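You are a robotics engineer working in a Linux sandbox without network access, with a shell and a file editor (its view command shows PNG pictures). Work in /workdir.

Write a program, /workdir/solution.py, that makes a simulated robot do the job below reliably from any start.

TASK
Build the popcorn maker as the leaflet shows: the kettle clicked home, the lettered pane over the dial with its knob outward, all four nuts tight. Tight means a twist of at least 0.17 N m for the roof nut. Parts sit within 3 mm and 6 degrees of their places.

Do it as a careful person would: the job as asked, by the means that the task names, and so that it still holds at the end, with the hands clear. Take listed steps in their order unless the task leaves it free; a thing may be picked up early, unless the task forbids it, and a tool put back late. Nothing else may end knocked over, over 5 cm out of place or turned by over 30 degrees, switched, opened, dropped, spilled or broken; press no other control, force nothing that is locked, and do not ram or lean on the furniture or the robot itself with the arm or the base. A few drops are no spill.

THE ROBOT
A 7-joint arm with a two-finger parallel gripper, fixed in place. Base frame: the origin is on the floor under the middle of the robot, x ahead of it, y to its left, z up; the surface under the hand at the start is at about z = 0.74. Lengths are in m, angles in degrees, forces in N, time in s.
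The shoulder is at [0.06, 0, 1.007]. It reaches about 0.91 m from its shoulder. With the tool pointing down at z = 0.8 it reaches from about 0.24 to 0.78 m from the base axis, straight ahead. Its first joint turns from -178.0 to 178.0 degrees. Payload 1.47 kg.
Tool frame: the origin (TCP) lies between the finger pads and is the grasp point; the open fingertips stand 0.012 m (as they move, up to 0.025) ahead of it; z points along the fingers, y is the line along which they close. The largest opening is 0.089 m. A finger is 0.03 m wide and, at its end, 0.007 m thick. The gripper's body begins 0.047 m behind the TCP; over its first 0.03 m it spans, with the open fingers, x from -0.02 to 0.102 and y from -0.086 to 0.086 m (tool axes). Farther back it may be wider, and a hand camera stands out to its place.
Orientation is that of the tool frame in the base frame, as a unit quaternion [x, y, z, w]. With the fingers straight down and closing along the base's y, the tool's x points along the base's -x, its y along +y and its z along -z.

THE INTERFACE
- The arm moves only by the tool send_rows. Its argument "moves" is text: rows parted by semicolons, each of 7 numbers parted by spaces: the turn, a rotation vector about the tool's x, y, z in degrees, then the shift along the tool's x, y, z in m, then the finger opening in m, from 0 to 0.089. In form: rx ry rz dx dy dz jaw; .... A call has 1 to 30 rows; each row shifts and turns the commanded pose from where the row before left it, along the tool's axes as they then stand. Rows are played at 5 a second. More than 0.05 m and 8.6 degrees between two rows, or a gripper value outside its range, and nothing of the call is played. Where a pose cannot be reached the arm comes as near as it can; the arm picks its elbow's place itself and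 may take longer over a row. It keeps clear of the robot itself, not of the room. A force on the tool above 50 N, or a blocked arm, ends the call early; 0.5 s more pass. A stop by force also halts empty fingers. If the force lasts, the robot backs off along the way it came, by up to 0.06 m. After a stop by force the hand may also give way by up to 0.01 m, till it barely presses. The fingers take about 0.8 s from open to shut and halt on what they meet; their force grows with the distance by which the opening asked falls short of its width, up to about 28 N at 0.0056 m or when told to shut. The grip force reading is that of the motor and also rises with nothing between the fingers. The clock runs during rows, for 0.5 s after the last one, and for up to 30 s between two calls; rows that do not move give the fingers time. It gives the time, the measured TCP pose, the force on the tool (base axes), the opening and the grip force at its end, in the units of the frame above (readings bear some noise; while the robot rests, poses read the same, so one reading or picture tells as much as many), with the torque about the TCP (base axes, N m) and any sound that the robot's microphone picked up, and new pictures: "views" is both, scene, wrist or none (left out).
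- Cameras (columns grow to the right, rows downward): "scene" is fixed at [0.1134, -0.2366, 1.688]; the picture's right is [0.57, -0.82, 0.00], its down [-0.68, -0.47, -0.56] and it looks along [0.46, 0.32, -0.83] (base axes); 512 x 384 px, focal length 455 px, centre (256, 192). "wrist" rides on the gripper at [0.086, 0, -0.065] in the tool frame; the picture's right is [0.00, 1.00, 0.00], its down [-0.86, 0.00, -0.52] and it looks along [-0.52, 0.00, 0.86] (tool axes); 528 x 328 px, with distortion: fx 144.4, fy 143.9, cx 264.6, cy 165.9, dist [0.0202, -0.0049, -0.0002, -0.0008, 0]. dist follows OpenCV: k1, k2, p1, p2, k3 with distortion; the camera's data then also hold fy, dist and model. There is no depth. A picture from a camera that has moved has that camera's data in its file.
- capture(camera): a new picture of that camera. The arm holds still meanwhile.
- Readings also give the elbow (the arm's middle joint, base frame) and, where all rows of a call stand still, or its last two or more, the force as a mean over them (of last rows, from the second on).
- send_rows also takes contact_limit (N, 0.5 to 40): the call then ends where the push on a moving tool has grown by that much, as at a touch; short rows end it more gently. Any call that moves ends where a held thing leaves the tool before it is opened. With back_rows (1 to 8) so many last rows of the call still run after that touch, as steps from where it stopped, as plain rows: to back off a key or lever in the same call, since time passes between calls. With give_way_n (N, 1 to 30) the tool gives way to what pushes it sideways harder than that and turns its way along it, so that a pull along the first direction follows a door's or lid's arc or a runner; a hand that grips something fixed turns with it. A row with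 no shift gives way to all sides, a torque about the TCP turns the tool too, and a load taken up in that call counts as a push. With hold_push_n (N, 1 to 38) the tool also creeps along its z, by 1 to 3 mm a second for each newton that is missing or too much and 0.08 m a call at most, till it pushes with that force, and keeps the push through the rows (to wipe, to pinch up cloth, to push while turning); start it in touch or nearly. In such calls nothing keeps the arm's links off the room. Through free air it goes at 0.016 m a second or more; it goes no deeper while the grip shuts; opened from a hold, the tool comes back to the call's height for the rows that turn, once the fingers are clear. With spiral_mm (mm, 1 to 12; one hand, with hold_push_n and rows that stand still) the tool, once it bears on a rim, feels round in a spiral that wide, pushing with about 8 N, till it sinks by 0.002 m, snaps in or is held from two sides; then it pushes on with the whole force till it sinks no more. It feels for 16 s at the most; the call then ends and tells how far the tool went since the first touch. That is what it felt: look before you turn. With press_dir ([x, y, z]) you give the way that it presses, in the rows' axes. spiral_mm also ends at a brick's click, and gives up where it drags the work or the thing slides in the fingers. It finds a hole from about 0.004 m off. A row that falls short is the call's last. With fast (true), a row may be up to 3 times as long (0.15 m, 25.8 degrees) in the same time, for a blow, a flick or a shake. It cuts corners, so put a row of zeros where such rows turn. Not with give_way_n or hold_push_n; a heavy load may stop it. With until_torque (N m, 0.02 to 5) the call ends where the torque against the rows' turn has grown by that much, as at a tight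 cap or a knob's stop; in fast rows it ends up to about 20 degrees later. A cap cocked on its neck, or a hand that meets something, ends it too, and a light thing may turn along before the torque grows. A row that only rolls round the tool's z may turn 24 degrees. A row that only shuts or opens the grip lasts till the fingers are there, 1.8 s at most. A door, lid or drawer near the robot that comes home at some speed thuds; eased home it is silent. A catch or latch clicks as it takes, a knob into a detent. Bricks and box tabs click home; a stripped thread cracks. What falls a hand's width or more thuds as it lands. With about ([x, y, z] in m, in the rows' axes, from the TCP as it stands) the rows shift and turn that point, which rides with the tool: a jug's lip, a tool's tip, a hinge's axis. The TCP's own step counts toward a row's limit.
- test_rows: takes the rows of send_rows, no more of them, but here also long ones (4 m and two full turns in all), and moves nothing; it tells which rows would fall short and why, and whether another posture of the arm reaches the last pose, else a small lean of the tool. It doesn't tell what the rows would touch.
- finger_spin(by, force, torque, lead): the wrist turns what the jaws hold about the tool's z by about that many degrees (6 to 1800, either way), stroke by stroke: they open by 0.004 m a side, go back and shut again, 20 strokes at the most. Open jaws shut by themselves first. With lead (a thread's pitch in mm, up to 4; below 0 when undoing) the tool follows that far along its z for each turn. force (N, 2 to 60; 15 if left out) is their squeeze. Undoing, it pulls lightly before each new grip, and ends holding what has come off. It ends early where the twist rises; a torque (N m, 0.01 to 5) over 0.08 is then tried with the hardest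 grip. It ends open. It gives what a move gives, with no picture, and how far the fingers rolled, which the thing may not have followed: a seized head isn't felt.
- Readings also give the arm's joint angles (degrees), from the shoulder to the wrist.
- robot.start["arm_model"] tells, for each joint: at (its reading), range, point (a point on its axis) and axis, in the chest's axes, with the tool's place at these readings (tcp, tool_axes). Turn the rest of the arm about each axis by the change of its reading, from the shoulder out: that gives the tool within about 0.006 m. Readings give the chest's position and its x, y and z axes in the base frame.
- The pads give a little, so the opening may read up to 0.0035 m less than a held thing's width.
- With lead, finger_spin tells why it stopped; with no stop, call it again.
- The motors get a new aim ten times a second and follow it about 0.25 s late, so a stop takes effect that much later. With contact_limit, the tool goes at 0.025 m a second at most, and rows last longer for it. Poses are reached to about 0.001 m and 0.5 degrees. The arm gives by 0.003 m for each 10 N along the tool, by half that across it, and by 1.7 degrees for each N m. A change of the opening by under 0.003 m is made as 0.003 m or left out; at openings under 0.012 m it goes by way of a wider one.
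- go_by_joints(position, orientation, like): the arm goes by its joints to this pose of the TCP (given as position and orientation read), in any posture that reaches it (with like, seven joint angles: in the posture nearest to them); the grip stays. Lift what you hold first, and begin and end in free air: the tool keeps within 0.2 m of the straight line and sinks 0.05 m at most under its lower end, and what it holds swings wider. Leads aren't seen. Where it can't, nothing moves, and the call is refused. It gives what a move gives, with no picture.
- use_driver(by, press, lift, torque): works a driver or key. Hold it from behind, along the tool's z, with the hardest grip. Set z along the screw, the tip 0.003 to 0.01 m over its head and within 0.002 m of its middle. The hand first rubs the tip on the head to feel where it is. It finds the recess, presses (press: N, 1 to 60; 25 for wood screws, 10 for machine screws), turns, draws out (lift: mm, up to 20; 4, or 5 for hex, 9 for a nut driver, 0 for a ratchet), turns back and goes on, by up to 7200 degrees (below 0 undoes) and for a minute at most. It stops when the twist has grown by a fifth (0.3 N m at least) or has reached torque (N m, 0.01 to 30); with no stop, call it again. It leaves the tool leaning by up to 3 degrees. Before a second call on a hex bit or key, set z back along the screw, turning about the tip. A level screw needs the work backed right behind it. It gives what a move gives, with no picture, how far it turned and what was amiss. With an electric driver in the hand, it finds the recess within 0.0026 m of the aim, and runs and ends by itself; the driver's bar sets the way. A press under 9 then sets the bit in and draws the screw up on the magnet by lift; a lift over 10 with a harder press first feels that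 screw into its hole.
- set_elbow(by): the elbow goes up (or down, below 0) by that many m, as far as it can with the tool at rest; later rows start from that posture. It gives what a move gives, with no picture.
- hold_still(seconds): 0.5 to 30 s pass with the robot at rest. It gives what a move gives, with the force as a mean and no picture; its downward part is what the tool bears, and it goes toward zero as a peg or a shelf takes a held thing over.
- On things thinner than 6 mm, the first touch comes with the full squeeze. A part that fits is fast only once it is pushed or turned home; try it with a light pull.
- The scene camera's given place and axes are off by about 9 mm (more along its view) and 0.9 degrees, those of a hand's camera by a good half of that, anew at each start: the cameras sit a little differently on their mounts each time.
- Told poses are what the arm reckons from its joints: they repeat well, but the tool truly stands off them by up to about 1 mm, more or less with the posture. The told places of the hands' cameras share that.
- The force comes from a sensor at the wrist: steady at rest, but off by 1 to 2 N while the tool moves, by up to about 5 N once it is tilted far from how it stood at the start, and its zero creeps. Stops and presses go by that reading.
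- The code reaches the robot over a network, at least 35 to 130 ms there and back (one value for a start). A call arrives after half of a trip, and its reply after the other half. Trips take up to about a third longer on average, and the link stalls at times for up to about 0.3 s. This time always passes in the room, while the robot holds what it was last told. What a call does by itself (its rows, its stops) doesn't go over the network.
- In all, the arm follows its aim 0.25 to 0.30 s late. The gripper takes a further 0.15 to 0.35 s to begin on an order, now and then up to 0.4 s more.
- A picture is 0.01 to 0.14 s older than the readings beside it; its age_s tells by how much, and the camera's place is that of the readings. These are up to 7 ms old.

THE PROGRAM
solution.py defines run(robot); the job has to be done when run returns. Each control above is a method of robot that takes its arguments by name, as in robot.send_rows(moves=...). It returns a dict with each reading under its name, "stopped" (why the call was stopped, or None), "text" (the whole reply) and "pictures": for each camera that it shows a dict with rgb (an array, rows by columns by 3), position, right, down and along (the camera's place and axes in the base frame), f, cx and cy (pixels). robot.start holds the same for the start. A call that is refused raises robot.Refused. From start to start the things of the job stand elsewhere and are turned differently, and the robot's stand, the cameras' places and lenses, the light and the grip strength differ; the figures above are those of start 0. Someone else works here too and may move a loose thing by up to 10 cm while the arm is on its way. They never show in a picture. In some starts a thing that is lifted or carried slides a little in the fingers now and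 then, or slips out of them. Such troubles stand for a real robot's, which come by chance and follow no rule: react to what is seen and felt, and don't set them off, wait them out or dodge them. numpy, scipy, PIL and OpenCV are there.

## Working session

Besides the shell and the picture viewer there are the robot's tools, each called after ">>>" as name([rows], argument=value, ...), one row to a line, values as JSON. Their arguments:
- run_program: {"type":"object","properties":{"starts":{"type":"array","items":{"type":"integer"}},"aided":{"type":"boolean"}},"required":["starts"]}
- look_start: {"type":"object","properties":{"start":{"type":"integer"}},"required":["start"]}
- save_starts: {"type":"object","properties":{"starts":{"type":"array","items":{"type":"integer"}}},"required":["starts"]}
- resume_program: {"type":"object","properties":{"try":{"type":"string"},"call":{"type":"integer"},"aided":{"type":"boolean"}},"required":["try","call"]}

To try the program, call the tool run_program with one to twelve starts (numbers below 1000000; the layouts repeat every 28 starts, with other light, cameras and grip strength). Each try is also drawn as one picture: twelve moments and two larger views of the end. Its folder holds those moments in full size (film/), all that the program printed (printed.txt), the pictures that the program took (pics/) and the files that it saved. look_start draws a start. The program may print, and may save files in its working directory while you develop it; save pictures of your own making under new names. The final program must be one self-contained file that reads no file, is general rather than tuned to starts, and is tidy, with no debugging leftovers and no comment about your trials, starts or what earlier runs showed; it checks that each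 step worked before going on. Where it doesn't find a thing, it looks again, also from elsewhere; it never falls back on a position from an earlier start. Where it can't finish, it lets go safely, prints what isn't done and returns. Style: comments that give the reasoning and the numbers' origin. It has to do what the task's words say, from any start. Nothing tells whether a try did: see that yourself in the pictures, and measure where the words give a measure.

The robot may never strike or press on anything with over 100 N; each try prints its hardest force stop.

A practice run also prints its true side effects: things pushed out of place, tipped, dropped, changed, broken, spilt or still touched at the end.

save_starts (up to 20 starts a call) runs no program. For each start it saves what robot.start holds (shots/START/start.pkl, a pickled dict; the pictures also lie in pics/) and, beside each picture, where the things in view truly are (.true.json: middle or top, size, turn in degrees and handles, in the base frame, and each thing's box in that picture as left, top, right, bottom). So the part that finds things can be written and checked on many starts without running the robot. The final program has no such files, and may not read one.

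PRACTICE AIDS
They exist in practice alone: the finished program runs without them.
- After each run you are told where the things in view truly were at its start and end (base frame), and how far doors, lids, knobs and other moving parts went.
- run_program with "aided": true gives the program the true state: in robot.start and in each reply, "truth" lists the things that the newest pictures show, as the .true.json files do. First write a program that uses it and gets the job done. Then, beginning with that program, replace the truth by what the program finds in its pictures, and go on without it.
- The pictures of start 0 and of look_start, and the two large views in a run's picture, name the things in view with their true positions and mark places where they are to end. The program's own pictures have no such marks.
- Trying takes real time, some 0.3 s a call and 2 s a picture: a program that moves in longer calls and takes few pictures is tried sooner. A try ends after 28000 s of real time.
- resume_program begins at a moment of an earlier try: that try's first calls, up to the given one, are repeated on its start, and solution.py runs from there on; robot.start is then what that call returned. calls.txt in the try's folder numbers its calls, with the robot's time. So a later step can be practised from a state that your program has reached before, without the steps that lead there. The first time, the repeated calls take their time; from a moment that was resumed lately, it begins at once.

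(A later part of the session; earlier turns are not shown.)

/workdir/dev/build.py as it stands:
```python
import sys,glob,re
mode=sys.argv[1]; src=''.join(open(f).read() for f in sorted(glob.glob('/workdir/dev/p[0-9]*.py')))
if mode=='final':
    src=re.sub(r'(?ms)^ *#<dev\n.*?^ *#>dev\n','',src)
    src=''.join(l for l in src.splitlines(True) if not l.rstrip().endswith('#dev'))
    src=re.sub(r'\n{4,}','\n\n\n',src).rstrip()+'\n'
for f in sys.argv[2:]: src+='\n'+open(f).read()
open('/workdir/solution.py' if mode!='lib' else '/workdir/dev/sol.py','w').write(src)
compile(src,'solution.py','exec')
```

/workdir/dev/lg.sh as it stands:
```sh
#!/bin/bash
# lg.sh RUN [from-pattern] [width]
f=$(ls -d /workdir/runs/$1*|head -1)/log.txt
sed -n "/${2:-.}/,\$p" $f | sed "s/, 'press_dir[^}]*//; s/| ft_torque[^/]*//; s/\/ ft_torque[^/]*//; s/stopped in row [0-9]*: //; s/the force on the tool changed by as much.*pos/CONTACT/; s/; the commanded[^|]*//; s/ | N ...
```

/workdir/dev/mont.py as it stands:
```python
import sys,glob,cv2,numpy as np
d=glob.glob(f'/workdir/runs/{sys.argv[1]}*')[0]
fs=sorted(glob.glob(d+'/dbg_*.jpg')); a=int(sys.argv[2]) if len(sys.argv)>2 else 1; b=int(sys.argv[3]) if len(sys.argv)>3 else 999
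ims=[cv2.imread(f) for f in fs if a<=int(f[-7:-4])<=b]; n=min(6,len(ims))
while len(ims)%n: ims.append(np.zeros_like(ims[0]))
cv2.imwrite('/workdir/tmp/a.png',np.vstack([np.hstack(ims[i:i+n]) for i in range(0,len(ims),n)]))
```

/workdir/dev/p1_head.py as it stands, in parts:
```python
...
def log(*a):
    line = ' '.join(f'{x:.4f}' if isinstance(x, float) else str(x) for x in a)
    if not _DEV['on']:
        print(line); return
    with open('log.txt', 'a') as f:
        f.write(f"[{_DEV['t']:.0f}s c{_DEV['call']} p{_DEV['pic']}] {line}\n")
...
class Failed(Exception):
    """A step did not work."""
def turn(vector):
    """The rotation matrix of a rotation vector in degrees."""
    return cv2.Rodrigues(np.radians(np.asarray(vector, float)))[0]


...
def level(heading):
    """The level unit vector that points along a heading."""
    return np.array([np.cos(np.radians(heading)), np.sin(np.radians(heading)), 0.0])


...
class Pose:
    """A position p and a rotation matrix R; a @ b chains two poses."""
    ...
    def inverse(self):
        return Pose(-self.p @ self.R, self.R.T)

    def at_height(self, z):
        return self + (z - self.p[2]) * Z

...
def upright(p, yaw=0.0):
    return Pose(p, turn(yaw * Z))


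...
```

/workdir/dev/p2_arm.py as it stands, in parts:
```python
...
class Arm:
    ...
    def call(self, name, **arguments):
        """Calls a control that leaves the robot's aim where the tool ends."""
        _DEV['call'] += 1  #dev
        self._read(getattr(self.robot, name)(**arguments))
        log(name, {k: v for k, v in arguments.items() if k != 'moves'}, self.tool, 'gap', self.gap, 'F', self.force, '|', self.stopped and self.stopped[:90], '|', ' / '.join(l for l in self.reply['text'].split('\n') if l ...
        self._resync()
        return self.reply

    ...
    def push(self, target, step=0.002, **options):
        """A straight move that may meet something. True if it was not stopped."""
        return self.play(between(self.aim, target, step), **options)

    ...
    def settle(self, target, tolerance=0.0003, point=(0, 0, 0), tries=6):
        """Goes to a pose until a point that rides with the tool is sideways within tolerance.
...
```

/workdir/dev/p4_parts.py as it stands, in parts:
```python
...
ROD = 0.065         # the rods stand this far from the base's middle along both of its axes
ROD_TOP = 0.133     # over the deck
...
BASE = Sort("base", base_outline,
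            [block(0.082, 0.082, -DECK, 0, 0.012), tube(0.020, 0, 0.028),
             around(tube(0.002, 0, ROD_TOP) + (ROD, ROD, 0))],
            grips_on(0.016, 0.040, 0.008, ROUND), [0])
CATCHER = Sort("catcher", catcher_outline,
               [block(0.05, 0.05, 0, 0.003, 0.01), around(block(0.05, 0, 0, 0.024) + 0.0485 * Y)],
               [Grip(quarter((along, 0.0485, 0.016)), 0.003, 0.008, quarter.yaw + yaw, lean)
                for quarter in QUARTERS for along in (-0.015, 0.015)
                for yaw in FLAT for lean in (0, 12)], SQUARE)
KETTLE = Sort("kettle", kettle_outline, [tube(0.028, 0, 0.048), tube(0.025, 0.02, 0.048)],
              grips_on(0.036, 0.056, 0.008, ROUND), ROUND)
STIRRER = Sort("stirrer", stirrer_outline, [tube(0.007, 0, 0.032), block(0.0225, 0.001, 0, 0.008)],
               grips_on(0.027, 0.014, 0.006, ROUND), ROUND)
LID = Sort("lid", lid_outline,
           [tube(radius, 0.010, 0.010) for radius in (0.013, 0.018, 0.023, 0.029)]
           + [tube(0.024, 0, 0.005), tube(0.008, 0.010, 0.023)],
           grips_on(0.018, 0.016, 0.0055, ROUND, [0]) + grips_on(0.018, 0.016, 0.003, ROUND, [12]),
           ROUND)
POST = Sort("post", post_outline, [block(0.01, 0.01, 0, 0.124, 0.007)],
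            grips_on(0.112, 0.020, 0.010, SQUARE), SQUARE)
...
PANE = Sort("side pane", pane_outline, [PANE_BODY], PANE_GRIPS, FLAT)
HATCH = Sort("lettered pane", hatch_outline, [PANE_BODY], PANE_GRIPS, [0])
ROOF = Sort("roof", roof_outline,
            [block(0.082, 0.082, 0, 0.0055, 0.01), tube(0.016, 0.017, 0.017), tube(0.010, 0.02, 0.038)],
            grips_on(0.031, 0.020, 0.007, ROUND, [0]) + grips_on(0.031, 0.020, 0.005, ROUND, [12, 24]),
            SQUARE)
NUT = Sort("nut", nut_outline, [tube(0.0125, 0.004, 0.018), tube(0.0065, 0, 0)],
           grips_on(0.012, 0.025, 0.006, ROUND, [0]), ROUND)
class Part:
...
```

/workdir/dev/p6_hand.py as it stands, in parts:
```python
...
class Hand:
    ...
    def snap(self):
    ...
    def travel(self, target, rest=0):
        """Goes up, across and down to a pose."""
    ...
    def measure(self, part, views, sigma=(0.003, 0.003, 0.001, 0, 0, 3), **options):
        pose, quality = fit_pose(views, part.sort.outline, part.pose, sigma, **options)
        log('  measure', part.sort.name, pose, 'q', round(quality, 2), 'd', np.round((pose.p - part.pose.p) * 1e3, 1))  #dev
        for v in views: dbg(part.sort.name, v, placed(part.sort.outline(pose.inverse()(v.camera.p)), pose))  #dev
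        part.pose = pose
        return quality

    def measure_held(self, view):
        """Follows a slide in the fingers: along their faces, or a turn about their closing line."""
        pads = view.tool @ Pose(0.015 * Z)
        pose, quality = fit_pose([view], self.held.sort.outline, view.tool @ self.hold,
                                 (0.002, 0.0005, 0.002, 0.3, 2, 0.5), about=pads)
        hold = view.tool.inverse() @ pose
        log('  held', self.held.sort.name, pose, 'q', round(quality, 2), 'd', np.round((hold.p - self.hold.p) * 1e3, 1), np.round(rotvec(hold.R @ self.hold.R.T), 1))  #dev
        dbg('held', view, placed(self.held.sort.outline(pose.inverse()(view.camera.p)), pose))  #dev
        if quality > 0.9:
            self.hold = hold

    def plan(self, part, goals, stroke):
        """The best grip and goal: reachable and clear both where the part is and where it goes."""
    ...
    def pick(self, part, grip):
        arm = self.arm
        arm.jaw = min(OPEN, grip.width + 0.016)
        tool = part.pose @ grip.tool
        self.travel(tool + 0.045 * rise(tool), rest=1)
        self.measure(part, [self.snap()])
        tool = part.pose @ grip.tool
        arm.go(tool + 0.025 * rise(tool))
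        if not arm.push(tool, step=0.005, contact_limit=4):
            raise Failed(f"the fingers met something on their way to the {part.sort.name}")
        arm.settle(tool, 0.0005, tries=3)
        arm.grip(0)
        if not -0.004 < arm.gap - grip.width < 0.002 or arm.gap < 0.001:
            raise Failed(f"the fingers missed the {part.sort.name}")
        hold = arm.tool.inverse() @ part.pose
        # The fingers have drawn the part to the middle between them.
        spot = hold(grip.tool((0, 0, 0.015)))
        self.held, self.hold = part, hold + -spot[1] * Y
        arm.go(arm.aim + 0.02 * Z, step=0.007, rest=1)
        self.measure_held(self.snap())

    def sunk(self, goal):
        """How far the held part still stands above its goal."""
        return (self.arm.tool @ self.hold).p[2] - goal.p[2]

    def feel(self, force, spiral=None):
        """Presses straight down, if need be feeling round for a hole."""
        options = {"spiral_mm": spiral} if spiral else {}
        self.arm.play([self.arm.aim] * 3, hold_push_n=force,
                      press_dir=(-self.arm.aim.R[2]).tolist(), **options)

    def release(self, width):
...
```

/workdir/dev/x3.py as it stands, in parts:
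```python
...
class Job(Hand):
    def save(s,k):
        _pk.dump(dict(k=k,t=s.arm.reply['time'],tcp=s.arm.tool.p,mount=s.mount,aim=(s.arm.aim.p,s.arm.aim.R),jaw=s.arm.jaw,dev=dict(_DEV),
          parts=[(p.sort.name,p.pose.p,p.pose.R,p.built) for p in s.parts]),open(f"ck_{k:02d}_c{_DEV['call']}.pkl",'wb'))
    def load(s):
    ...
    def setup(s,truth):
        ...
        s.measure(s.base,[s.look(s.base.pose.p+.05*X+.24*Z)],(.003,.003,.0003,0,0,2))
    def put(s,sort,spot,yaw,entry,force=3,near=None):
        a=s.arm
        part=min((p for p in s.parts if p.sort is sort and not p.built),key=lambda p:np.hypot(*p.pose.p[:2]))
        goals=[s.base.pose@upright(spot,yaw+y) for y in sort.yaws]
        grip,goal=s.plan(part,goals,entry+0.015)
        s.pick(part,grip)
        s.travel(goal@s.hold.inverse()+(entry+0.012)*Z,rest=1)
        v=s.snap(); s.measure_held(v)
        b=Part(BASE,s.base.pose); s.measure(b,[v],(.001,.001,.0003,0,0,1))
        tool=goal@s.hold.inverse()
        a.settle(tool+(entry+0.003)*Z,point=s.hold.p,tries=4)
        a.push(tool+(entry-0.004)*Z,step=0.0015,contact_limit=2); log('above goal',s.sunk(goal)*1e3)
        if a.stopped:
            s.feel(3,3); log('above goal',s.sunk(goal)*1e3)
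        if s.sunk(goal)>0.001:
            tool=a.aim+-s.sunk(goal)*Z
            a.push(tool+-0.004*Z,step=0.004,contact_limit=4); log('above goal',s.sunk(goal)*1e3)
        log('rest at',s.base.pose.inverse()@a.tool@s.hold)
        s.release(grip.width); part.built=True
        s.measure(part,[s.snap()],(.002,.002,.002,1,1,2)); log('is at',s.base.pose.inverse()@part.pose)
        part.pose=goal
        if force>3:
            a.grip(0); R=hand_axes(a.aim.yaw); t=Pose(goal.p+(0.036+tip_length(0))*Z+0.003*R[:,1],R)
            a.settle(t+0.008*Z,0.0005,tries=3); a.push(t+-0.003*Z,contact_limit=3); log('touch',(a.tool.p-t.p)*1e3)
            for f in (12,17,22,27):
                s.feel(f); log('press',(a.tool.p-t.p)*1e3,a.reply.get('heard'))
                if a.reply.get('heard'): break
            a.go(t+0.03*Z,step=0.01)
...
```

```bash
cd /workdir && dev/lg.sh 013 'touch' 200 | grep -v "grip 0\.\|settle\|measure base" | cut -d']' -f2-; python3 dev/mont.py 013 6 41; ls runs/013*/ck*
```

```text
 touch [ 0.1624 -0.6372  0.9063]
   rows 3 {'hold_push_n': 12} off [ 1.   0.2 -0.2] <0.6233 0.0352 0.8878 yaw -0.1 tilt 179.6> gap 0.0000 F [-3.2 -0.4 12.2] | mean force: [-2.61, -0.21, 9.09] 
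 press [ 1.1624 -0.4372  0.7063] None
   rows 3 {'hold_push_n': 17} off [ 1.2  0.3 -0.4] <0.6245 0.0355 0.8874 yaw -0.1 tilt 179.3> gap 0.0000 F [-4.5 -0.1 16. ] | mean force: [-4.02, -0.31, 14.8] 
 press [ 2.3624 -0.1372  0.3063] None
   rows 3 {'hold_push_n': 22} off [-1.5 -0.4 -0.8] <0.6230 0.0351 0.8866 yaw -0.1 tilt 179.4> gap 0.0000 F [-8.9 -0.9 21.7] | mean force: [-8.27, -0.66, 20.56] / heard: snap
 press [ 0.8624 -0.5372 -0.4937] snap
   missed <0.6221 0.0356 0.9171 yaw -0.1 tilt 180.0> [-0.0007  0.0002 -0.0148] [-0.3433  0.4587  0.1148] [2.2, 21.4, 1.8, 99.8, -1.1, 59.3, 4.5]
 === step 3
 plan stirrer <0.4960 -0.1500 0.7480 yaw -123.0 tilt 0.0> 3.4200 (<0.4960 -0.1500 0.7940 yaw -18.0 tilt 180.0>, <0.6221 0.0386 0.8851 yaw 0.0 tilt 180.0>)
   measure stirrer <0.4958 -0.1505 0.7480 yaw -123.0 tilt 0.0> q 0.7500 d [-0.2 -0.5  0. ]
   grip 0 -> 0.0137 27.9000 [0.  0.  0.4]
   held stirrer <0.4954 -0.1500 0.7682 yaw -123.0 tilt 0.2> q 0.3900 d [ 0.2  0.1 -0.1] [ 0.  0. -0.]
   held stirrer <0.6219 0.0392 0.8775 yaw -105.0 tilt 0.3> q 0.5000 d [ 0.5  0.2 -0.4] [ 0.   0.1 -0. ]
 above goal 22.8053
   rows 7 {'contact_limit': 4} off [0.4 0.2 4. ] <0.6231 0.0388 0.8858 yaw -0.3 tilt 179.7> gap 0.0132 F [-0.5  0.2  0.9] | CONTACT 
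 above goal -0.7947
 rest at <-0.0007 -0.0002 0.0395 yaw 74.8 tilt 0.3>
   measure stirrer <0.6229 0.0381 0.8401 yaw -105.2 tilt 0.2> q 0.8100 d [ 0.1 -0.7  1.7]
 is at <-0.0008 0.0005 0.0412 yaw 74.8 tilt 0.2>
 === step 4
 plan lid <0.6180 -0.1250 0.7480 yaw -90.0 tilt 0.0> 0.4100 (<0.6180 -0.1250 0.7855 yaw -15.0 tilt 180.0>, <0.6221 0.0386 0.9083 yaw 0.0 tilt 180.0>)
   measure lid <0.6179 -0.1256 0.7482 yaw -90.0 tilt 0.0> q 0.9000 d [-0.1 -0.6  0.2]
   grip 0 -> 0.0156 28.0000 [-0.2  0.1  0.3]
   held lid <0.6176 -0.1258 0.7674 yaw -90.0 tilt 0.1> q 0.7300 d [-0.3  0.3  0.8] [0. 0. 0.]
   held lid <0.6199 0.0391 0.8895 yaw -74.8 tilt 0.5> q 0.7300 d [-1.2 -0.1  1.8] [ 0.   0.7 -0. ]
 above goal 3.6277
 above goal -2.6723
 rest at <0.0001 -0.0002 0.0693 yaw 105.1 tilt 0.1>
   measure lid <0.6214 0.0389 0.8665 yaw -74.8 tilt 0.2> q 0.8500 d [-0.7  0.  -1.6]
 is at <0.0007 -0.0002 0.0677 yaw 105.1 tilt 0.2>
 === step 5
 plan post <0.5230 0.2150 0.7480 yaw -90.0 tilt 0.0> 1.0900 (<0.5199 0.2150 0.8747 yaw -0.0 tilt 168.0>, <0.6840 0.1037 0.9235 yaw 0.0 tilt 168.0>)
   measure post <0.5222 0.2141 0.7467 yaw -90.7 tilt 0.0> q 0.9100 d [-0.8 -0.9 -1.3]
   grip 0 -> 0.0199 27.6000 [-0.2 -0.1  0.6]
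   held post <0.5220 0.2141 0.7655 yaw -90.6 tilt 0.5> q 0.9100 d [-0.1 -0.1  1.3] [ 0.   0.6 -0.1]
   held post <0.6853 0.1034 0.9419 yaw -89.8 tilt 0.2> q 0.8400 d [-1.2 -0.2  1.4] [ 0.1  0.3 -0. ]
 above goal 130.1962
   rows 30 {'contact_limit': 4} off [-0.8  0.1 26.6] <0.6846 0.1037 0.9638 yaw 0.4 tilt 168.5> gap 0.0199 F [-0.8  0.  -0.4] | the force on the tool changed by as much as was asked
 above goal 39.1962
 rest at <-0.0640 -0.0650 0.0372 yaw 90.2 tilt 0.1>
   measure post <0.6849 0.1027 0.8361 yaw -90.5 tilt 0.4> q 0.4400 d [-1.2 -1.   0.1]
 is at <-0.0628 -0.0640 0.0373 yaw 89.5 tilt 0.4>
 === step 6
 plan post <0.5230 0.2850 0.7480 yaw -90.0 tilt 0.0> 1.0100 (<0.5199 0.2850 0.8747 yaw -0.0 tilt 168.0>, <0.6841 -0.0263 0.9235 yaw 0.0 tilt 168.0>)
   measure post <0.5224 0.2842 0.7470 yaw -88.7 tilt 0.0> q 0.8500 d [-0.6 -0.8 -1. ]
   grip 0 -> 0.0199 28.1000 [-0.3 -0.3 -0.3]
   held post <0.5210 0.2843 0.7676 yaw -88.8 tilt 0.5> q 0.8700 d [-0.5  0.  -0.5] [ 0.1 -0.4  0. ]
   held post <0.6854 -0.0256 0.9423 yaw -90.2 tilt 0.6> q 0.8600 d [-2.1 -0.6  2.1] [0.2 0.4 0.1]
 above goal 131.1687
   rows 30 {'contact_limit': 4} off [ -0.3  -0.  107.8] <0.6842 -0.0264 1.0442 yaw -0.3 tilt 167.7> gap 0.0199 F [-0.3  0.  -0.4] | CONTACT 
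 above goal 119.5795
 rest at <-0.0652 0.0650 0.1176 yaw 89.9 tilt 0.2>
   rows 3 {} off [0.  0.  0.3] <0.6842 -0.0264 1.0445 yaw -0.3 tilt 167.7> gap 0.0283 F [-0.3  0.1  0.2] | mean force: [-0.24, 0.01, 0.05] / heard: thud
   measure post <0.6877 -0.0272 0.9180 yaw -91.1 tilt 0.3> q 0.3800 d [ 0.3 -0.9  1.6]
 is at <-0.0655 0.0659 0.1191 yaw 88.9 tilt 0.3>
 === step 7
 plan post <0.5230 0.3550 0.7480 yaw -90.0 tilt 0.0> 0.1000 (<0.5230 0.3550 0.8750 yaw 0.0 tilt 180.0>, <0.5572 -0.0264 0.9238 yaw 0.0 tilt 180.0>)
   measure post <0.5216 0.3544 0.7464 yaw -89.4 tilt 0.0> q 0.9300 d [-1.4 -0.6 -1.6]
   grip 0 -> 0.0199 28.4000 [-0.5 -0.1  0. ]
   held post <0.5215 0.3544 0.7660 yaw -89.5 tilt 0.8> q 0.7900 d [-0.2 -0.2  0.8] [0.1 0.8 0.1]
   held post <0.5578 -0.0268 0.9438 yaw -89.6 tilt 0.7> q 0.8000 d [ 0.2 -0.2  0.2] [ 0.2  0.8 -0.1]
   rows 5 {'contact_limit': 2} off [0.4 0.1 1.5] <0.5569 -0.0263 1.0576 yaw 0.8 tilt 179.8> gap 0.0199 F [-0.5 -0.2  0.1] | CONTACT 
 above goal 132.5425
   rows 3 {'hold_push_n': 3} off [ -0.2   0.6 -50.8] <0.5567 -0.0257 1.0068 yaw 0.3 tilt 179.2> gap 0.0199 F [-0.4 -0.4 -0.6] | mean force: [-0.41, -0.25, -0.27] / the tool went since t
 above goal 81.7432
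   rows 22 {'contact_limit': 4} off [-0.1 -0.1 32.9] <0.5566 -0.0258 0.9540 yaw 0.3 tilt 179.2> gap 0.0199 F [-0.8 -0.4 -0.5] | the force on the tool changed by as much as was asked
 above goal 28.9432
 rest at <0.0659 0.0652 0.0269 yaw 89.9 tilt 0.6>
   measure post <0.5559 -0.0268 0.8244 yaw -91.2 tilt 1.0> q 0.3700 d [-0.4 -0.3 -1.4]
 is at <0.0663 0.0654 0.0256 yaw 88.8 tilt 1.0>
 === step 8
 plan post <0.5230 0.4250 0.7480 yaw -90.0 tilt 0.0> 0.0200 (<0.5230 0.4250 0.8750 yaw 0.0 tilt 180.0>, <0.5571 0.1036 0.9238 yaw 0.0 tilt 180.0>)
   measure post <0.5216 0.4246 0.7461 yaw -90.2 tilt 0.0> q 0.8700 d [-1.4 -0.4 -1.9]
   grip 0 -> 0.0199 28.4000 [-0.3 -0.2 -0.1]
   held post <0.5208 0.4245 0.7655 yaw -90.1 tilt 0.6> q 0.9300 d [-0.7 -0.2  0.8] [ 0.1  0.6 -0.1]
   held post <0.5576 0.1033 0.9439 yaw -90.0 tilt 0.5> q 0.8400 d [0.9 0.1 0. ] [-0.1  0.5 -0. ]
 above goal 131.4798
   rows 30 {'contact_limit': 4} off [ -0.5   0.2 119.4] <0.5585 0.1038 1.0566 yaw -0.1 tilt 179.5> gap 0.0199 F [-0.4 -0.4 -0.4] | CONTACT 
 above goal 130.8797
 rest at <0.0651 -0.0655 0.1289 yaw 90.0 tilt 0.2>
   rows 3 {} off [0.  0.  0.1] <0.5585 0.1038 1.0567 yaw -0.1 tilt 179.5> gap 0.0283 F [ 0.1 -0.4  0. ] | mean force: [-0.09, -0.38, -0.12] / heard: thud
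   measure post <0.5579 0.1036 0.9273 yaw -89.8 tilt 0.9> q 0.2700 d [ 0.9 -0.5 -0.4]
 is at <0.0642 -0.0650 0.1285 yaw 90.2 tilt 0.9>
runs/013_start8/ck_02_c38.pkl
runs/013_start8/ck_03_c63.pkl
runs/013_start8/ck_04_c84.pkl
runs/013_start8/ck_05_c103.pkl
runs/013_start8/ck_06_c122.pkl
runs/013_start8/ck_07_c143.pkl
runs/013_start8/ck_08_c165.pkl
runs/013_start8/ck_09_c184.pkl
```

View /workdir/tmp/a.png

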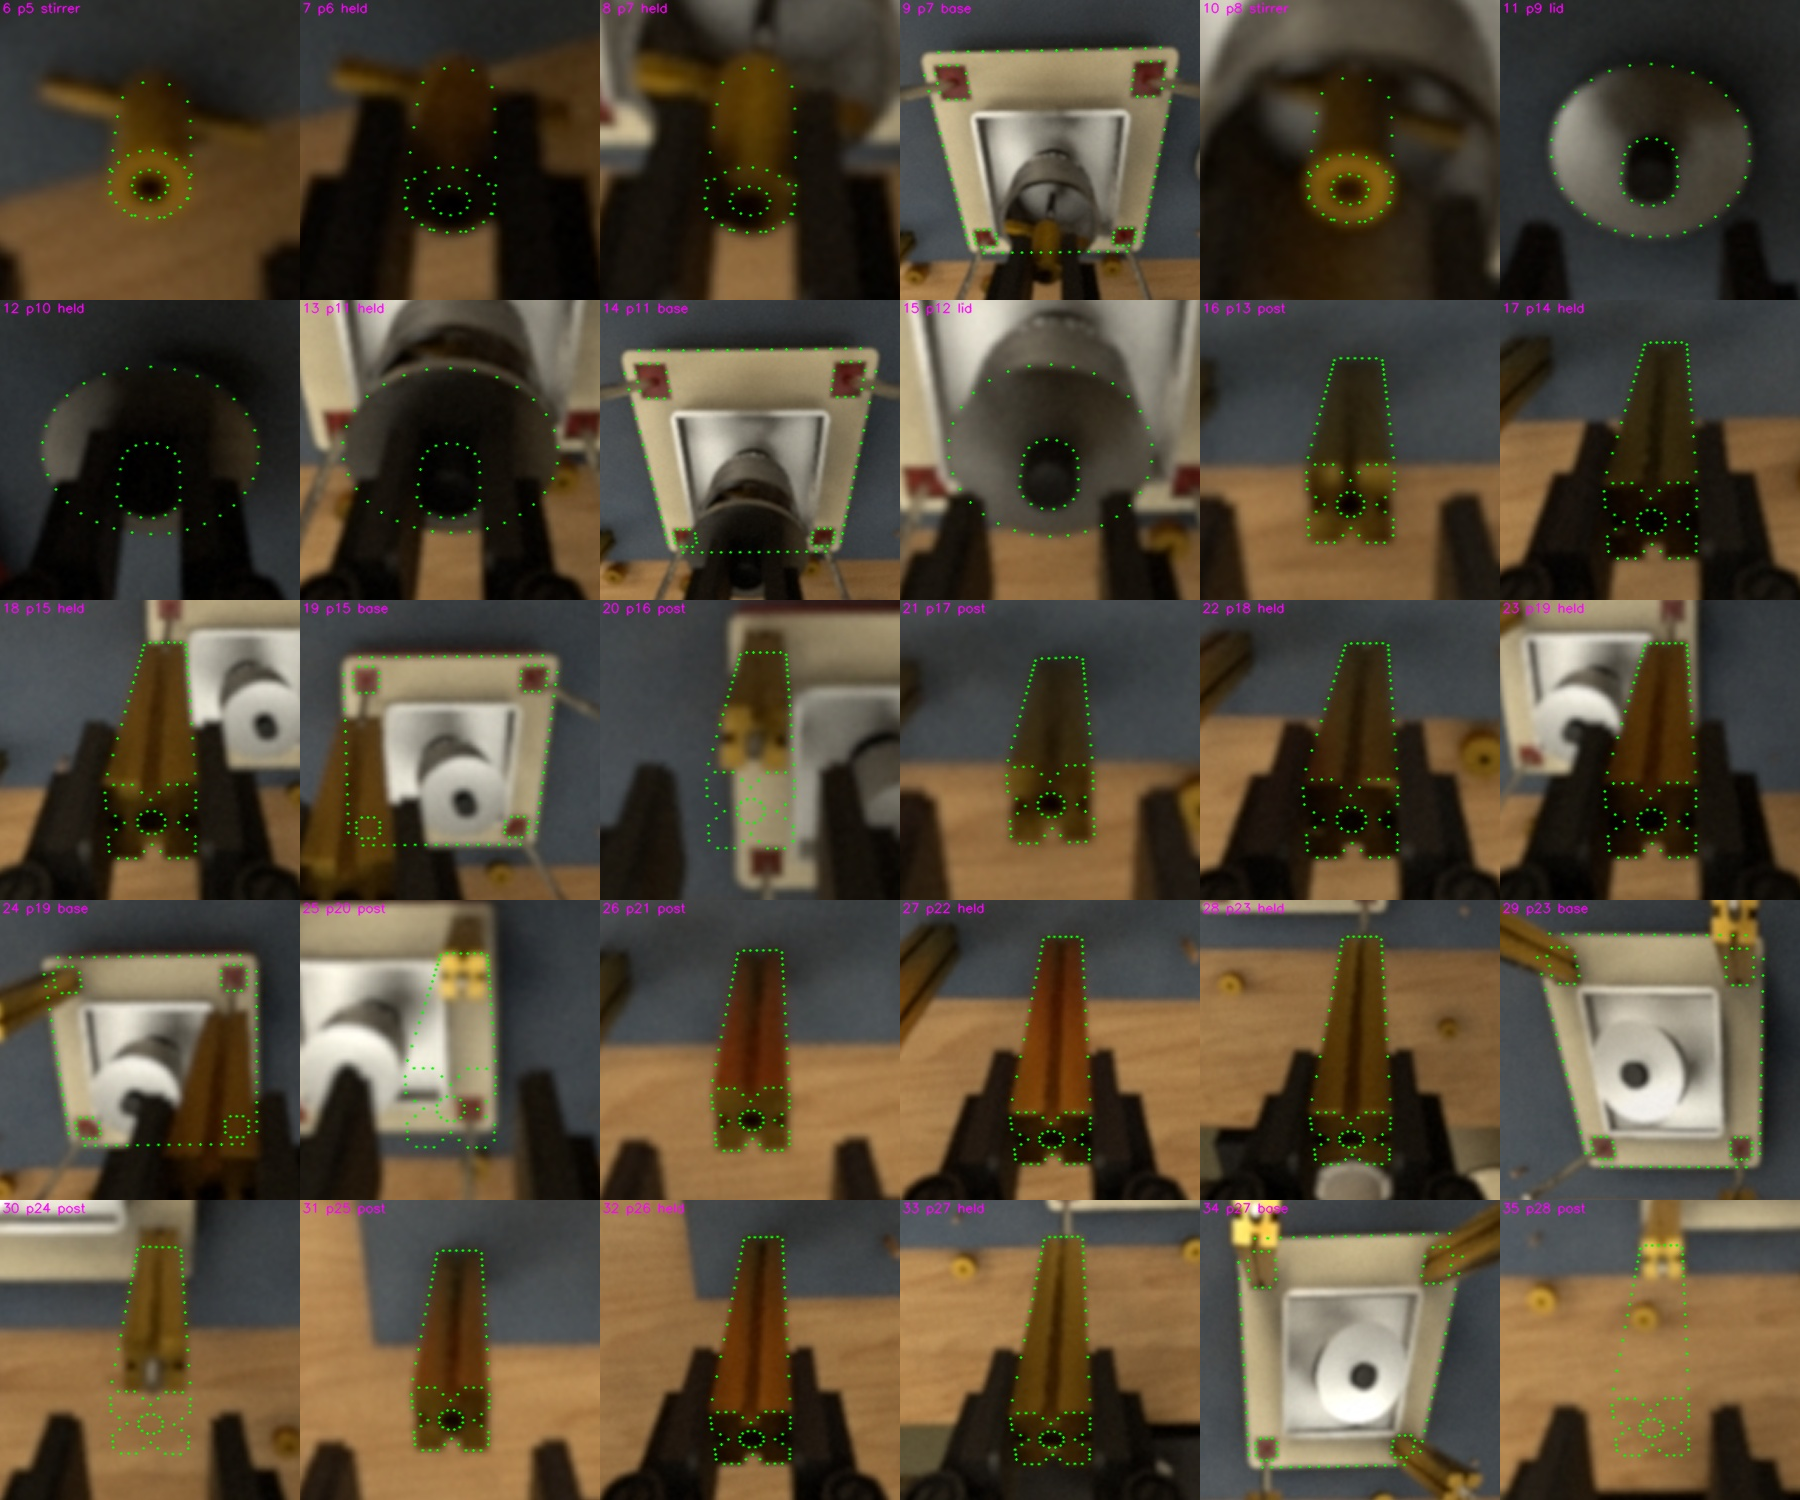

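```bash
cd /workdir
python3 - <<'EOF'
s=open('dev/x3.py').read()
a=s.index("    def put(")
s=s[:a]+'''    def lower(s,goal,tol=0.0015):
        a=s.arm; stuck=0
        for _ in range(12):
            left=s.sunk(goal)
            a.push(a.aim+-(left+0.003)*Z,step=0.004 if left>0.02 else 0.002,contact_limit=5); log('above goal',s.sunk(goal)*1e3)
            if s.sunk(goal)<tol: return True
            if s.sunk(goal)>left-0.002:
                stuck+=1
                if stuck>2: return False
                s.feel(3,3); log('above goal',s.sunk(goal)*1e3)
    def put(s,sort,spot,yaw,entry,force=3,near=None):
        a=s.arm
        part=min((p for p in s.parts if p.sort is sort and not p.built),key=lambda p:np.hypot(*p.pose.p[:2]))
        goals=[s.base.pose@upright(spot,yaw+y) for y in sort.yaws]
        grip,goal=s.plan(part,goals,entry+0.015)
        s.pick(part,grip)
        s.travel(goal@s.hold.inverse()+(entry+0.012)*Z,rest=1)
        v=s.snap(); s.measure_held(v)
        b=Part(BASE,s.base.pose); s.measure(b,[v],(.001,.001,.0003,0,0,1))
        tool=goal@s.hold.inverse()
        a.settle(tool+(entry+0.003)*Z,point=s.hold.p,tries=4)
        a.push(tool+(entry-0.005)*Z,step=0.0015,contact_limit=2); log('above goal',s.sunk(goal)*1e3)
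        if a.stopped:
            s.feel(3,3); log('above goal',s.sunk(goal)*1e3)
        if not s.lower(goal): s.snap(); raise Failed('stuck')
        log('rest at',s.base.pose.inverse()@a.tool@s.hold)
        if sort is NUT:
            for k in range(3):
                a.call('finger_spin',by=1080,lead=1.0,torque=0.25,force=15)
            s.snap()
        s.release(grip.width); part.built=True
        s.measure(part,[s.snap()],(.002,.002,.002,1,1,2)); log('is at',s.base.pose.inverse()@part.pose)
        part.pose=goal
def run(robot):
    j=Job(robot); k0=0
    if robot.start['time']>0: k0=j.load()
    for p in j.parts:
        if p.sort in (PANE,HATCH) and not p.built: p.pose=Pose([p.pose.p[0]+0.001,p.pose.p[1],0.7488],turn([0,-2.5,0])@turn(90*Z))
        if p.sort in (POST,ROOF) and not p.built: p.pose=p.pose.at_height(0.7485)
    steps=[lambda:j.setup(robot.start['truth']),
           lambda:j.put(CATCHER,(0,0,0),0,0.028),
           lambda:j.put(KETTLE,(0,0,0.028),0,0.010,force=20),
           lambda:j.put(STIRRER,(0,0,0.0403),0,0.026),
           lambda:j.put(LID,(0,0,0.070),0,0.008)]
    steps+=[lambda x=x,y=y:j.put(POST,(x*ROD,y*ROD,-0.004),0,ROD_TOP+0.004) for x,y in((-1,-1),(-1,1),(1,1),(1,-1))]
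    steps+=[lambda y=y:j.put(PANE,ROD*level(y),y+90,0.120) for y in (180,90,270)]
    steps+=[lambda:j.put(HATCH,ROD*level(0),-90,0.120),lambda:j.put(ROOF,(0,0,0.120),0,0.013)]
    for k in range(k0,len(steps)):
        j.save(k); log('=== step',k); steps[k]()
    j.save(len(steps))
'''
open('dev/x3.py','w').write(s)
s=open('dev/p6_hand.py').read()
s=s.replace("self.measure(part, [self.snap()])","self.measure(part, [self.snap()], (0.003, 0.003, 0.0003, 0, 0, 3))")
s=s.replace("if quality > 0.9:","if quality > 0.9 and 0:")
open('dev/p6_hand.py','w').write(s)
EOF
python3 dev/build.py dev dev/x3.py
```

```text
(no output)
```

>>> resume_program(try="013_start8", call=103)

```text
start 8: the program ran to its end; ended at 432 s after 183 calls; force stops 0; side effects: none; picture: runs/014_start8/film.png
truly, at the start (base frame, m): popcorn maker base middle [0.664, 0.04, 0.839], turned -90.0 degrees; popcorn catcher middle [0.678, 0.21, 0.76], turned -90.0 degrees; kernel stirrer middle [0.496, -0.15, 0.764], turned -123.0 degrees; kettle lid middle [0.618, -0.125, 0.759], turned -90.0 degrees; corner post middle [0.523, 0.425, 0.81], turned -90.0 degrees; corner post middle [0.523, 0.355, 0.81], turned -90.0 degrees; corner post middle [0.523, 0.285, 0.81], turned -90.0 degrees; corner post middle [0.523, 0.215, 0.81], turned -90.0 degrees; side pane middle [0.726, -0.28, 0.807], turned -90.0 degrees; side pane middle [0.661, -0.28, 0.807], turned -90.0 degrees; side pane middle [0.596, -0.28, 0.807], turned -90.0 degrees; hatch pane middle [0.525, -0.28, 0.807], turned -90.0 degrees; popcorn maker roof middle [0.666, 0.392, 0.767], turned 170.0 degrees; popping kettle middle [0.737, -0.136, 0.772], turned 151.0 degrees; roof nut middle [0.484, -0.028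, 0.757], turned -44.0 degrees; roof nut middle [0.444, 0.128, 0.749], turned -139.0 degrees
truly, at the end (base frame, m): popcorn maker base middle [0.619, 0.039, 0.839], turned -90.0 degrees; popcorn catcher middle [0.623, 0.04, 0.81], turned -90.0 degrees; corner post middle [0.558, 0.104, 0.856], turned -87.0 degrees; corner post middle [0.558, -0.026, 0.856], turned -90.0 degrees; corner post middle [0.688, 0.105, 0.856], turned -93.0 degrees; side pane middle [0.622, 0.105, 0.857], turned 0.0 degrees; side pane middle [0.623, -0.026, 0.857], turned 0.0 degrees; side pane middle [0.687, 0.039, 0.857], turned 90.0 degrees; hatch pane middle [0.552, 0.039, 0.857], turned -90.0 degrees; popcorn maker roof middle [0.623, 0.039, 0.937], turned 180.0 degrees; popping kettle middle [0.623, 0.039, 0.85], turned -180.0 degrees; roof nut middle [0.484, -0.028, 0.757], turned -44.0 degrees; roof nut middle [0.444, 0.128, 0.749], turned -139.0 degrees; roof nut middle [0.384, -0.125, 0.749], turned -15.0 degrees; roof nut middle [0.464, 0.221, 0.749], turned 90.0 degrees; popcorn maker board middle [0.623, 0.04, 0.756], turned -90.0 degrees
```

```bash
cd /workdir && dev/lg.sh 014 . 180 | grep -v "grip 0\.\|settle\|measure base" | cut -d']' -f2- | sed 's/the force on the tool changed by as much as was asked/CONTACT/'; python3 dev/mont.py 014 21 50; ls runs/014*/ck*
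```

```text
 === step 5
 plan post <0.5230 0.2150 0.7485 yaw -90.0 tilt 0.0> 1.0900 (<0.5199 0.2150 0.8752 yaw -0.0 tilt 168.0>, <0.6840 0.1037 0.9215 yaw 0.0 tilt 168.0>)
   measure post <0.5232 0.2141 0.7483 yaw -89.7 tilt 0.0> q 0.8400 d [ 0.2 -0.9 -0.2]
   grip 0 -> 0.0199 27.9000 [0.2 0.  0.5]
   held post <0.5220 0.2141 0.7661 yaw -89.7 tilt 0.2> q 0.8800 d [-1.7 -0.2  1.9] [0.  0.3 0. ]
   held post <0.6854 0.1037 0.9408 yaw -89.8 tilt 0.4> q 0.8800 d [-1.9 -0.4  2.5] [0.2 0.5 0.1]
 above goal 131.9019
   rows 4 {'contact_limit': 5} off [ 1.1 -0.   2.3] <0.6850 0.1037 0.9208 yaw 0.4 tilt 167.8> gap 0.0199 F [-0.4  0.1  0.4] | CONTACT 
 above goal -0.5981
 rest at <-0.0661 -0.0647 -0.0046 yaw 90.2 tilt 0.1>
   measure post <0.6863 0.1032 0.7922 yaw -89.6 tilt 0.2> q 0.6800 d [-1.9 -0.2 -2.1]
 is at <-0.0642 -0.0646 -0.0067 yaw 90.4 tilt 0.2>
 === step 6
 plan post <0.5230 0.2850 0.7485 yaw -90.0 tilt 0.0> 1.0100 (<0.5199 0.2850 0.8752 yaw -0.0 tilt 168.0>, <0.6841 -0.0263 0.9215 yaw 0.0 tilt 168.0>)
   measure post <0.5232 0.2844 0.7484 yaw -89.6 tilt 0.0> q 0.8400 d [ 0.2 -0.6 -0.1]
   grip 0 -> 0.0199 28.1000 [-0.3 -0.1  0. ]
   held post <0.5222 0.2846 0.7660 yaw -89.6 tilt 0.2> q 0.9000 d [-1.9 -0.5  2. ] [0.3 0.2 0.1]
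   held post <0.6863 -0.0265 0.9422 yaw -89.7 tilt 0.1> q 0.7200 d [-1.8 -0.1  1.6] [0.1 0.1 0. ]
 above goal 131.9461
   rows 30 {'contact_limit': 5} off [  0.4   0.1 110.6] <0.6842 -0.0263 1.0468 yaw -0.2 tilt 168.1> gap 0.0199 F [-0.7  0.   0.3] | CONTACT 
 above goal 123.5461
   rows 30 {'contact_limit': 5} off [  0.4  -0.2 117.5] <0.6846 -0.0265 1.0457 yaw -0.2 tilt 168.1> gap 0.0199 F [-0.3 -0.1 -0.9] | CONTACT 
 above goal 122.4461
   rows 3 {'hold_push_n': 3} off [  0.1   0.  -79.4] <0.6847 -0.0265 0.9663 yaw -0.2 tilt 168.1> gap 0.0199 F [-0.2  0.  -0.6] | mean force: [-0.32, -0.09, -0.61] 
 above goal 43.0461
   rows 12 {'contact_limit': 5} off [0.1 0.3 2.5] <0.6848 -0.0262 0.9228 yaw -0.2 tilt 168.0> gap 0.0199 F [-0.4 -0.2  0.3] | the force on the tool changed by as much
 above goal -0.4469
 rest at <-0.0663 0.0650 -0.0044 yaw 89.8 tilt 0.1>
   measure post <0.6860 -0.0267 0.7904 yaw -89.8 tilt 0.6> q 0.7700 d [-2.4 -0.4 -3.9]
 is at <-0.0639 0.0654 -0.0084 yaw 90.2 tilt 0.6>
 === step 7
 plan post <0.5230 0.3550 0.7485 yaw -90.0 tilt 0.0> 0.1000 (<0.5230 0.3550 0.8755 yaw 0.0 tilt 180.0>, <0.5572 -0.0264 0.9218 yaw 0.0 tilt 180.0>)
   measure post <0.5231 0.3543 0.7484 yaw -88.9 tilt 0.0> q 0.8000 d [ 0.1 -0.7 -0.1]
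   grip 0 -> 0.0204 28.2000 [-0.5  0.   0. ]
   held post <0.5213 0.3539 0.7658 yaw -88.8 tilt 0.3> q 0.8100 d [-2.1 -0.1  2.5] [0.  0.4 0. ]
   held post <0.5564 -0.0272 0.9424 yaw -90.0 tilt 0.3> q 0.8300 d [-1.3 -0.1  1. ] [ 0.1  0.2 -0. ]
 above goal 131.8194
   rows 4 {'contact_limit': 5} off [ 0.9 -0.3  2.4] <0.5577 -0.0267 0.9228 yaw 0.1 tilt 179.8> gap 0.0199 F [-0.8  0.   0.1] | CONTACT 
 above goal -0.3806
 rest at <0.0639 0.0655 -0.0044 yaw 89.9 tilt 0.2>
   measure post <0.5560 -0.0265 0.7918 yaw -89.9 tilt 0.4> q 0.7200 d [-2.3  0.4 -2.7]
 is at <0.0662 0.0651 -0.0070 yaw 90.1 tilt 0.4>
 === step 8
 plan post <0.5230 0.4250 0.7485 yaw -90.0 tilt 0.0> 0.0200 (<0.5230 0.4250 0.8755 yaw 0.0 tilt 180.0>, <0.5571 0.1036 0.9218 yaw 0.0 tilt 180.0>)
   measure post <0.5230 0.4245 0.7483 yaw -87.9 tilt 0.0> q 0.8500 d [ 0.  -0.5 -0.2]
   grip 0 -> 0.0199 28.6000 [-0.4 -0.1 -0.2]
   held post <0.5204 0.4242 0.7654 yaw -87.8 tilt 0.6> q 0.9200 d [-2.1 -0.6  3.2] [ 0.3  0.7 -0.1]
   held post <0.5552 0.1032 0.9436 yaw -90.2 tilt 0.3> q 0.8200 d [-1.5 -0.2  0.8] [ 0.2 -0.1 -0. ]
 above goal 132.1991
   rows 30 {'contact_limit': 5} off [  0.    0.4 110.9] <0.5578 0.1039 1.0472 yaw -0.1 tilt 179.9> gap 0.0199 F [ 0.  -0.6  0. ] | CONTACT 
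 above goal 123.5974
   rows 30 {'contact_limit': 5} off [  0.1   0.  118.7] <0.5579 0.1039 1.0472 yaw -0.1 tilt 179.9> gap 0.0199 F [ 0.2 -0.5  0.2] | CONTACT 
 above goal 123.5974
   rows 3 {'hold_push_n': 3} off [  0.3  -0.8 -53.4] <0.5582 0.1031 0.9938 yaw 0.1 tilt 179.6> gap 0.0199 F [ 0.6 -0.4 -0.4] | mean force: [0.13, -0.27, -0.19] / the
 above goal 70.2038
   rows 19 {'contact_limit': 5} off [0.1 0.4 2.4] <0.5583 0.1035 0.9230 yaw 0.0 tilt 179.5> gap 0.0199 F [-0.4 -0.5  0.2] | the force on the tool changed by as much 
 above goal -0.5930
 rest at <0.0655 -0.0650 -0.0046 yaw 89.9 tilt 0.5>
   measure post <0.5556 0.1031 0.7918 yaw -89.7 tilt 0.4> q 0.7400 d [-0.9 -0.5 -2.4]
 is at <0.0665 -0.0645 -0.0070 yaw 90.2 tilt 0.4>
 === step 9
 plan side pane <0.5970 -0.2800 0.7488 yaw 90.0 tilt 2.5> 1.4200 (<0.5916 -0.2800 0.8722 yaw -90.0 tilt 177.5>, <0.6871 0.0387 0.9223 yaw 90.0 tilt 180.0>)
   measure side pane <0.5976 -0.2800 0.7488 yaw 88.8 tilt 2.5> q 0.5800 d [ 0.6 -0.  -0. ]
   grip 0 -> 0.0031 25.1000 [ 0.6 -0.6 -0.2]
   held side pane <0.5968 -0.2803 0.7685 yaw 88.4 tilt 2.2> q 0.2800 d [-0.1  0.1  0.2] [ 0. -0.  0.]
   held side pane <0.6874 0.0383 0.9306 yaw -90.3 tilt 0.3> q 0.3700 d [-0.8  0.2  0.5] [ 0.  -0.2  0.1]
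   rows 6 {'contact_limit': 2} off [-0.2 -0.1  4.7] <0.6870 0.0383 1.0417 yaw 90.4 tilt 179.7> gap 0.0029 F [ 0.1 -0.7  0.4] | CONTACT 
 above goal 119.6516
   rows 3 {'hold_push_n': 3} off [  0.9  -0.7 -58.2] <0.6879 0.0376 0.9835 yaw 90.4 tilt 179.6> gap 0.0029 F [ 0.1 -0.1 -0.7] | mean force: [0.06, -0.08, -0.14] / th
 above goal 61.4508
 above goal -0.2492
 rest at <-0.0660 0.0008 -0.0002 yaw 89.8 tilt 0.3>
   measure side pane <0.6880 0.0379 0.7987 yaw -90.0 tilt 0.3> q 0.6900 d [-0.1  0.   0.1]
 is at <-0.0658 0.0008 -0.0001 yaw 90.0 tilt 0.3>
 === step 10
 plan side pane <0.6620 -0.2800 0.7488 yaw 90.0 tilt 2.5> 0.2200 (<0.6566 -0.2800 0.8722 yaw -90.0 tilt 177.5>, <0.6222 -0.0264 0.9223 yaw 0.0 tilt 180.0>)
   measure side pane <0.6615 -0.2801 0.7488 yaw 89.5 tilt 2.5> q 0.5600 d [-0.5 -0.1 -0. ]
   grip 0 -> 0.0031 24.9000 [ 1.1  0.1 -0.1]
   held side pane <0.6608 -0.2803 0.7680 yaw 89.1 tilt 2.3> q 0.2800 d [-0.6  0.2  0.5] [ 0.  -0.3  0.2]
   held side pane <0.6223 -0.0264 0.9305 yaw 179.8 tilt 0.1> q 0.4600 d [ 0.1 -0.  -0.2] [-0.   0.3 -0.1]
 above goal 114.6624
 above goal -0.1376
 rest at <-0.0009 0.0651 -0.0001 yaw 0.1 tilt 0.3>
   measure side pane <0.6234 -0.0267 0.7984 yaw -178.8 tilt 0.2> q 0.6000 d [ 0.3 -0.3 -0.2]
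 is at <-0.0012 0.0654 -0.0004 yaw 1.2 tilt 0.2>
 === step 11
 plan side pane <0.7270 -0.2800 0.7488 yaw 90.0 tilt 2.5> 2.2300 (<0.7217 -0.2741 0.8709 yaw -91.1 tilt 155.9>, <0.6162 0.1036 0.9211 yaw 0.0 tilt 156.0>)
   measure side pane <0.7275 -0.2813 0.7488 yaw 90.5 tilt 2.5> q 0.4700 d [ 0.5 -1.3  0. ]
   grip 0 -> 0.0031 25.1000 [ 1.2 -0.7  0. ]
   held side pane <0.7265 -0.2818 0.7688 yaw 90.6 tilt 2.1> q 0.7400 d [0.1 0.1 0.2] [-0.  -0.2  0.1]
   held side pane <0.6209 0.1033 0.9309 yaw 179.7 tilt 0.5> q 0.6500 d [-1.2  0.3  0.3] [-0.  -0.4  0.3]
 above goal 115.2450
 above goal -0.2550
 rest at <-0.0014 -0.0658 -0.0003 yaw -0.1 tilt 0.1>
   measure side pane <0.6238 0.1042 0.7986 yaw -180.0 tilt 0.3> q 0.6800 d [ 0.4 -0.1  0. ]
 is at <-0.0017 -0.0656 -0.0002 yaw -0.0 tilt 0.3>
 === step 12
 plan lettered pane <0.5320 -0.2800 0.7488 yaw 90.0 tilt 2.5> 0.7300 (<0.5266 -0.2800 0.8722 yaw -90.0 tilt 177.5>, <0.5571 0.0386 0.9223 yaw -90.0 tilt 180.0>)
   measure lettered pane <0.5318 -0.2800 0.7488 yaw 91.0 tilt 2.5> q 0.3900 d [-0.2 -0.   0. ]
   grip 0 -> 0.0031 24.8000 [ 0.6 -0.7 -0.1]
   held lettered pane <0.5303 -0.2788 0.7681 yaw 91.1 tilt 2.4> q 0.2800 d [-0.9  0.4  0.9] [ 0.  -0.5  0.3]
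   held lettered pane <0.5567 0.0402 0.9309 yaw 89.8 tilt 0.8> q 0.6500 d [-0.9  0.6  0.7] [ 0.  -0.5  0.5]
 above goal 115.8603
   rows 30 {'contact_limit': 5} off [ 1.2 -0.2  3.8] <0.5582 0.0375 0.9243 yaw -90.3 tilt 179.4> gap 0.0029 F [-0.2 -0.9  0.5] | the force on the tool changed by as 
 above goal -0.0397
 rest at <0.0636 0.0001 -0.0000 yaw -90.0 tilt 0.1>
   measure lettered pane <0.5580 0.0373 0.7978 yaw 91.9 tilt 0.4> q 0.5700 d [-0.5 -1.2 -1. ]
 is at <0.0642 0.0013 -0.0010 yaw -88.2 tilt 0.4>
 === step 13
 plan roof <0.6660 0.3920 0.7485 yaw 170.0 tilt 0.0> 1.0000 (<0.6621 0.3906 0.7991 yaw 20.0 tilt 168.0>, <0.6185 0.0366 0.9694 yaw 30.0 tilt 168.0>)
   measure roof <0.6660 0.3909 0.7482 yaw 169.9 tilt 0.0> q 0.9800 d [ 0.  -1.1 -0.3]
   grip 0 -> 0.0211 27.9000 [-0.2  0.1  0.3]
   held roof <0.6662 0.3901 0.7677 yaw 169.8 tilt 0.4> q 0.9500 d [-0.2  0.3  0.8] [-0.4  0.1  0.1]
   held roof <0.6227 0.0376 0.9432 yaw 179.8 tilt 0.4> q 0.9400 d [-0.2  0.4  0.7] [-0.3  0.4  0.1]
 above goal 8.0207
 above goal -0.5770
 rest at <-0.0005 0.0001 0.1194 yaw -0.1 tilt 0.3>
   measure roof <0.6228 0.0381 0.9176 yaw 179.9 tilt 0.4> q 0.8300 d [ 0.2 -0.4 -0.7]
 is at <-0.0007 0.0006 0.1187 yaw -0.1 tilt 0.4>
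runs/014_start8/ck_05_c103.pkl
runs/014_start8/ck_06_c120.pkl
runs/014_start8/ck_07_c144.pkl
runs/014_start8/ck_08_c164.pkl
runs/014_start8/ck_09_c187.pkl
runs/014_start8/ck_10_c205.pkl
runs/014_start8/ck_11_c226.pkl
runs/014_start8/ck_12_c246.pkl
runs/014_start8/ck_13_c267.pkl
runs/014_start8/ck_14_c286.pkl
```

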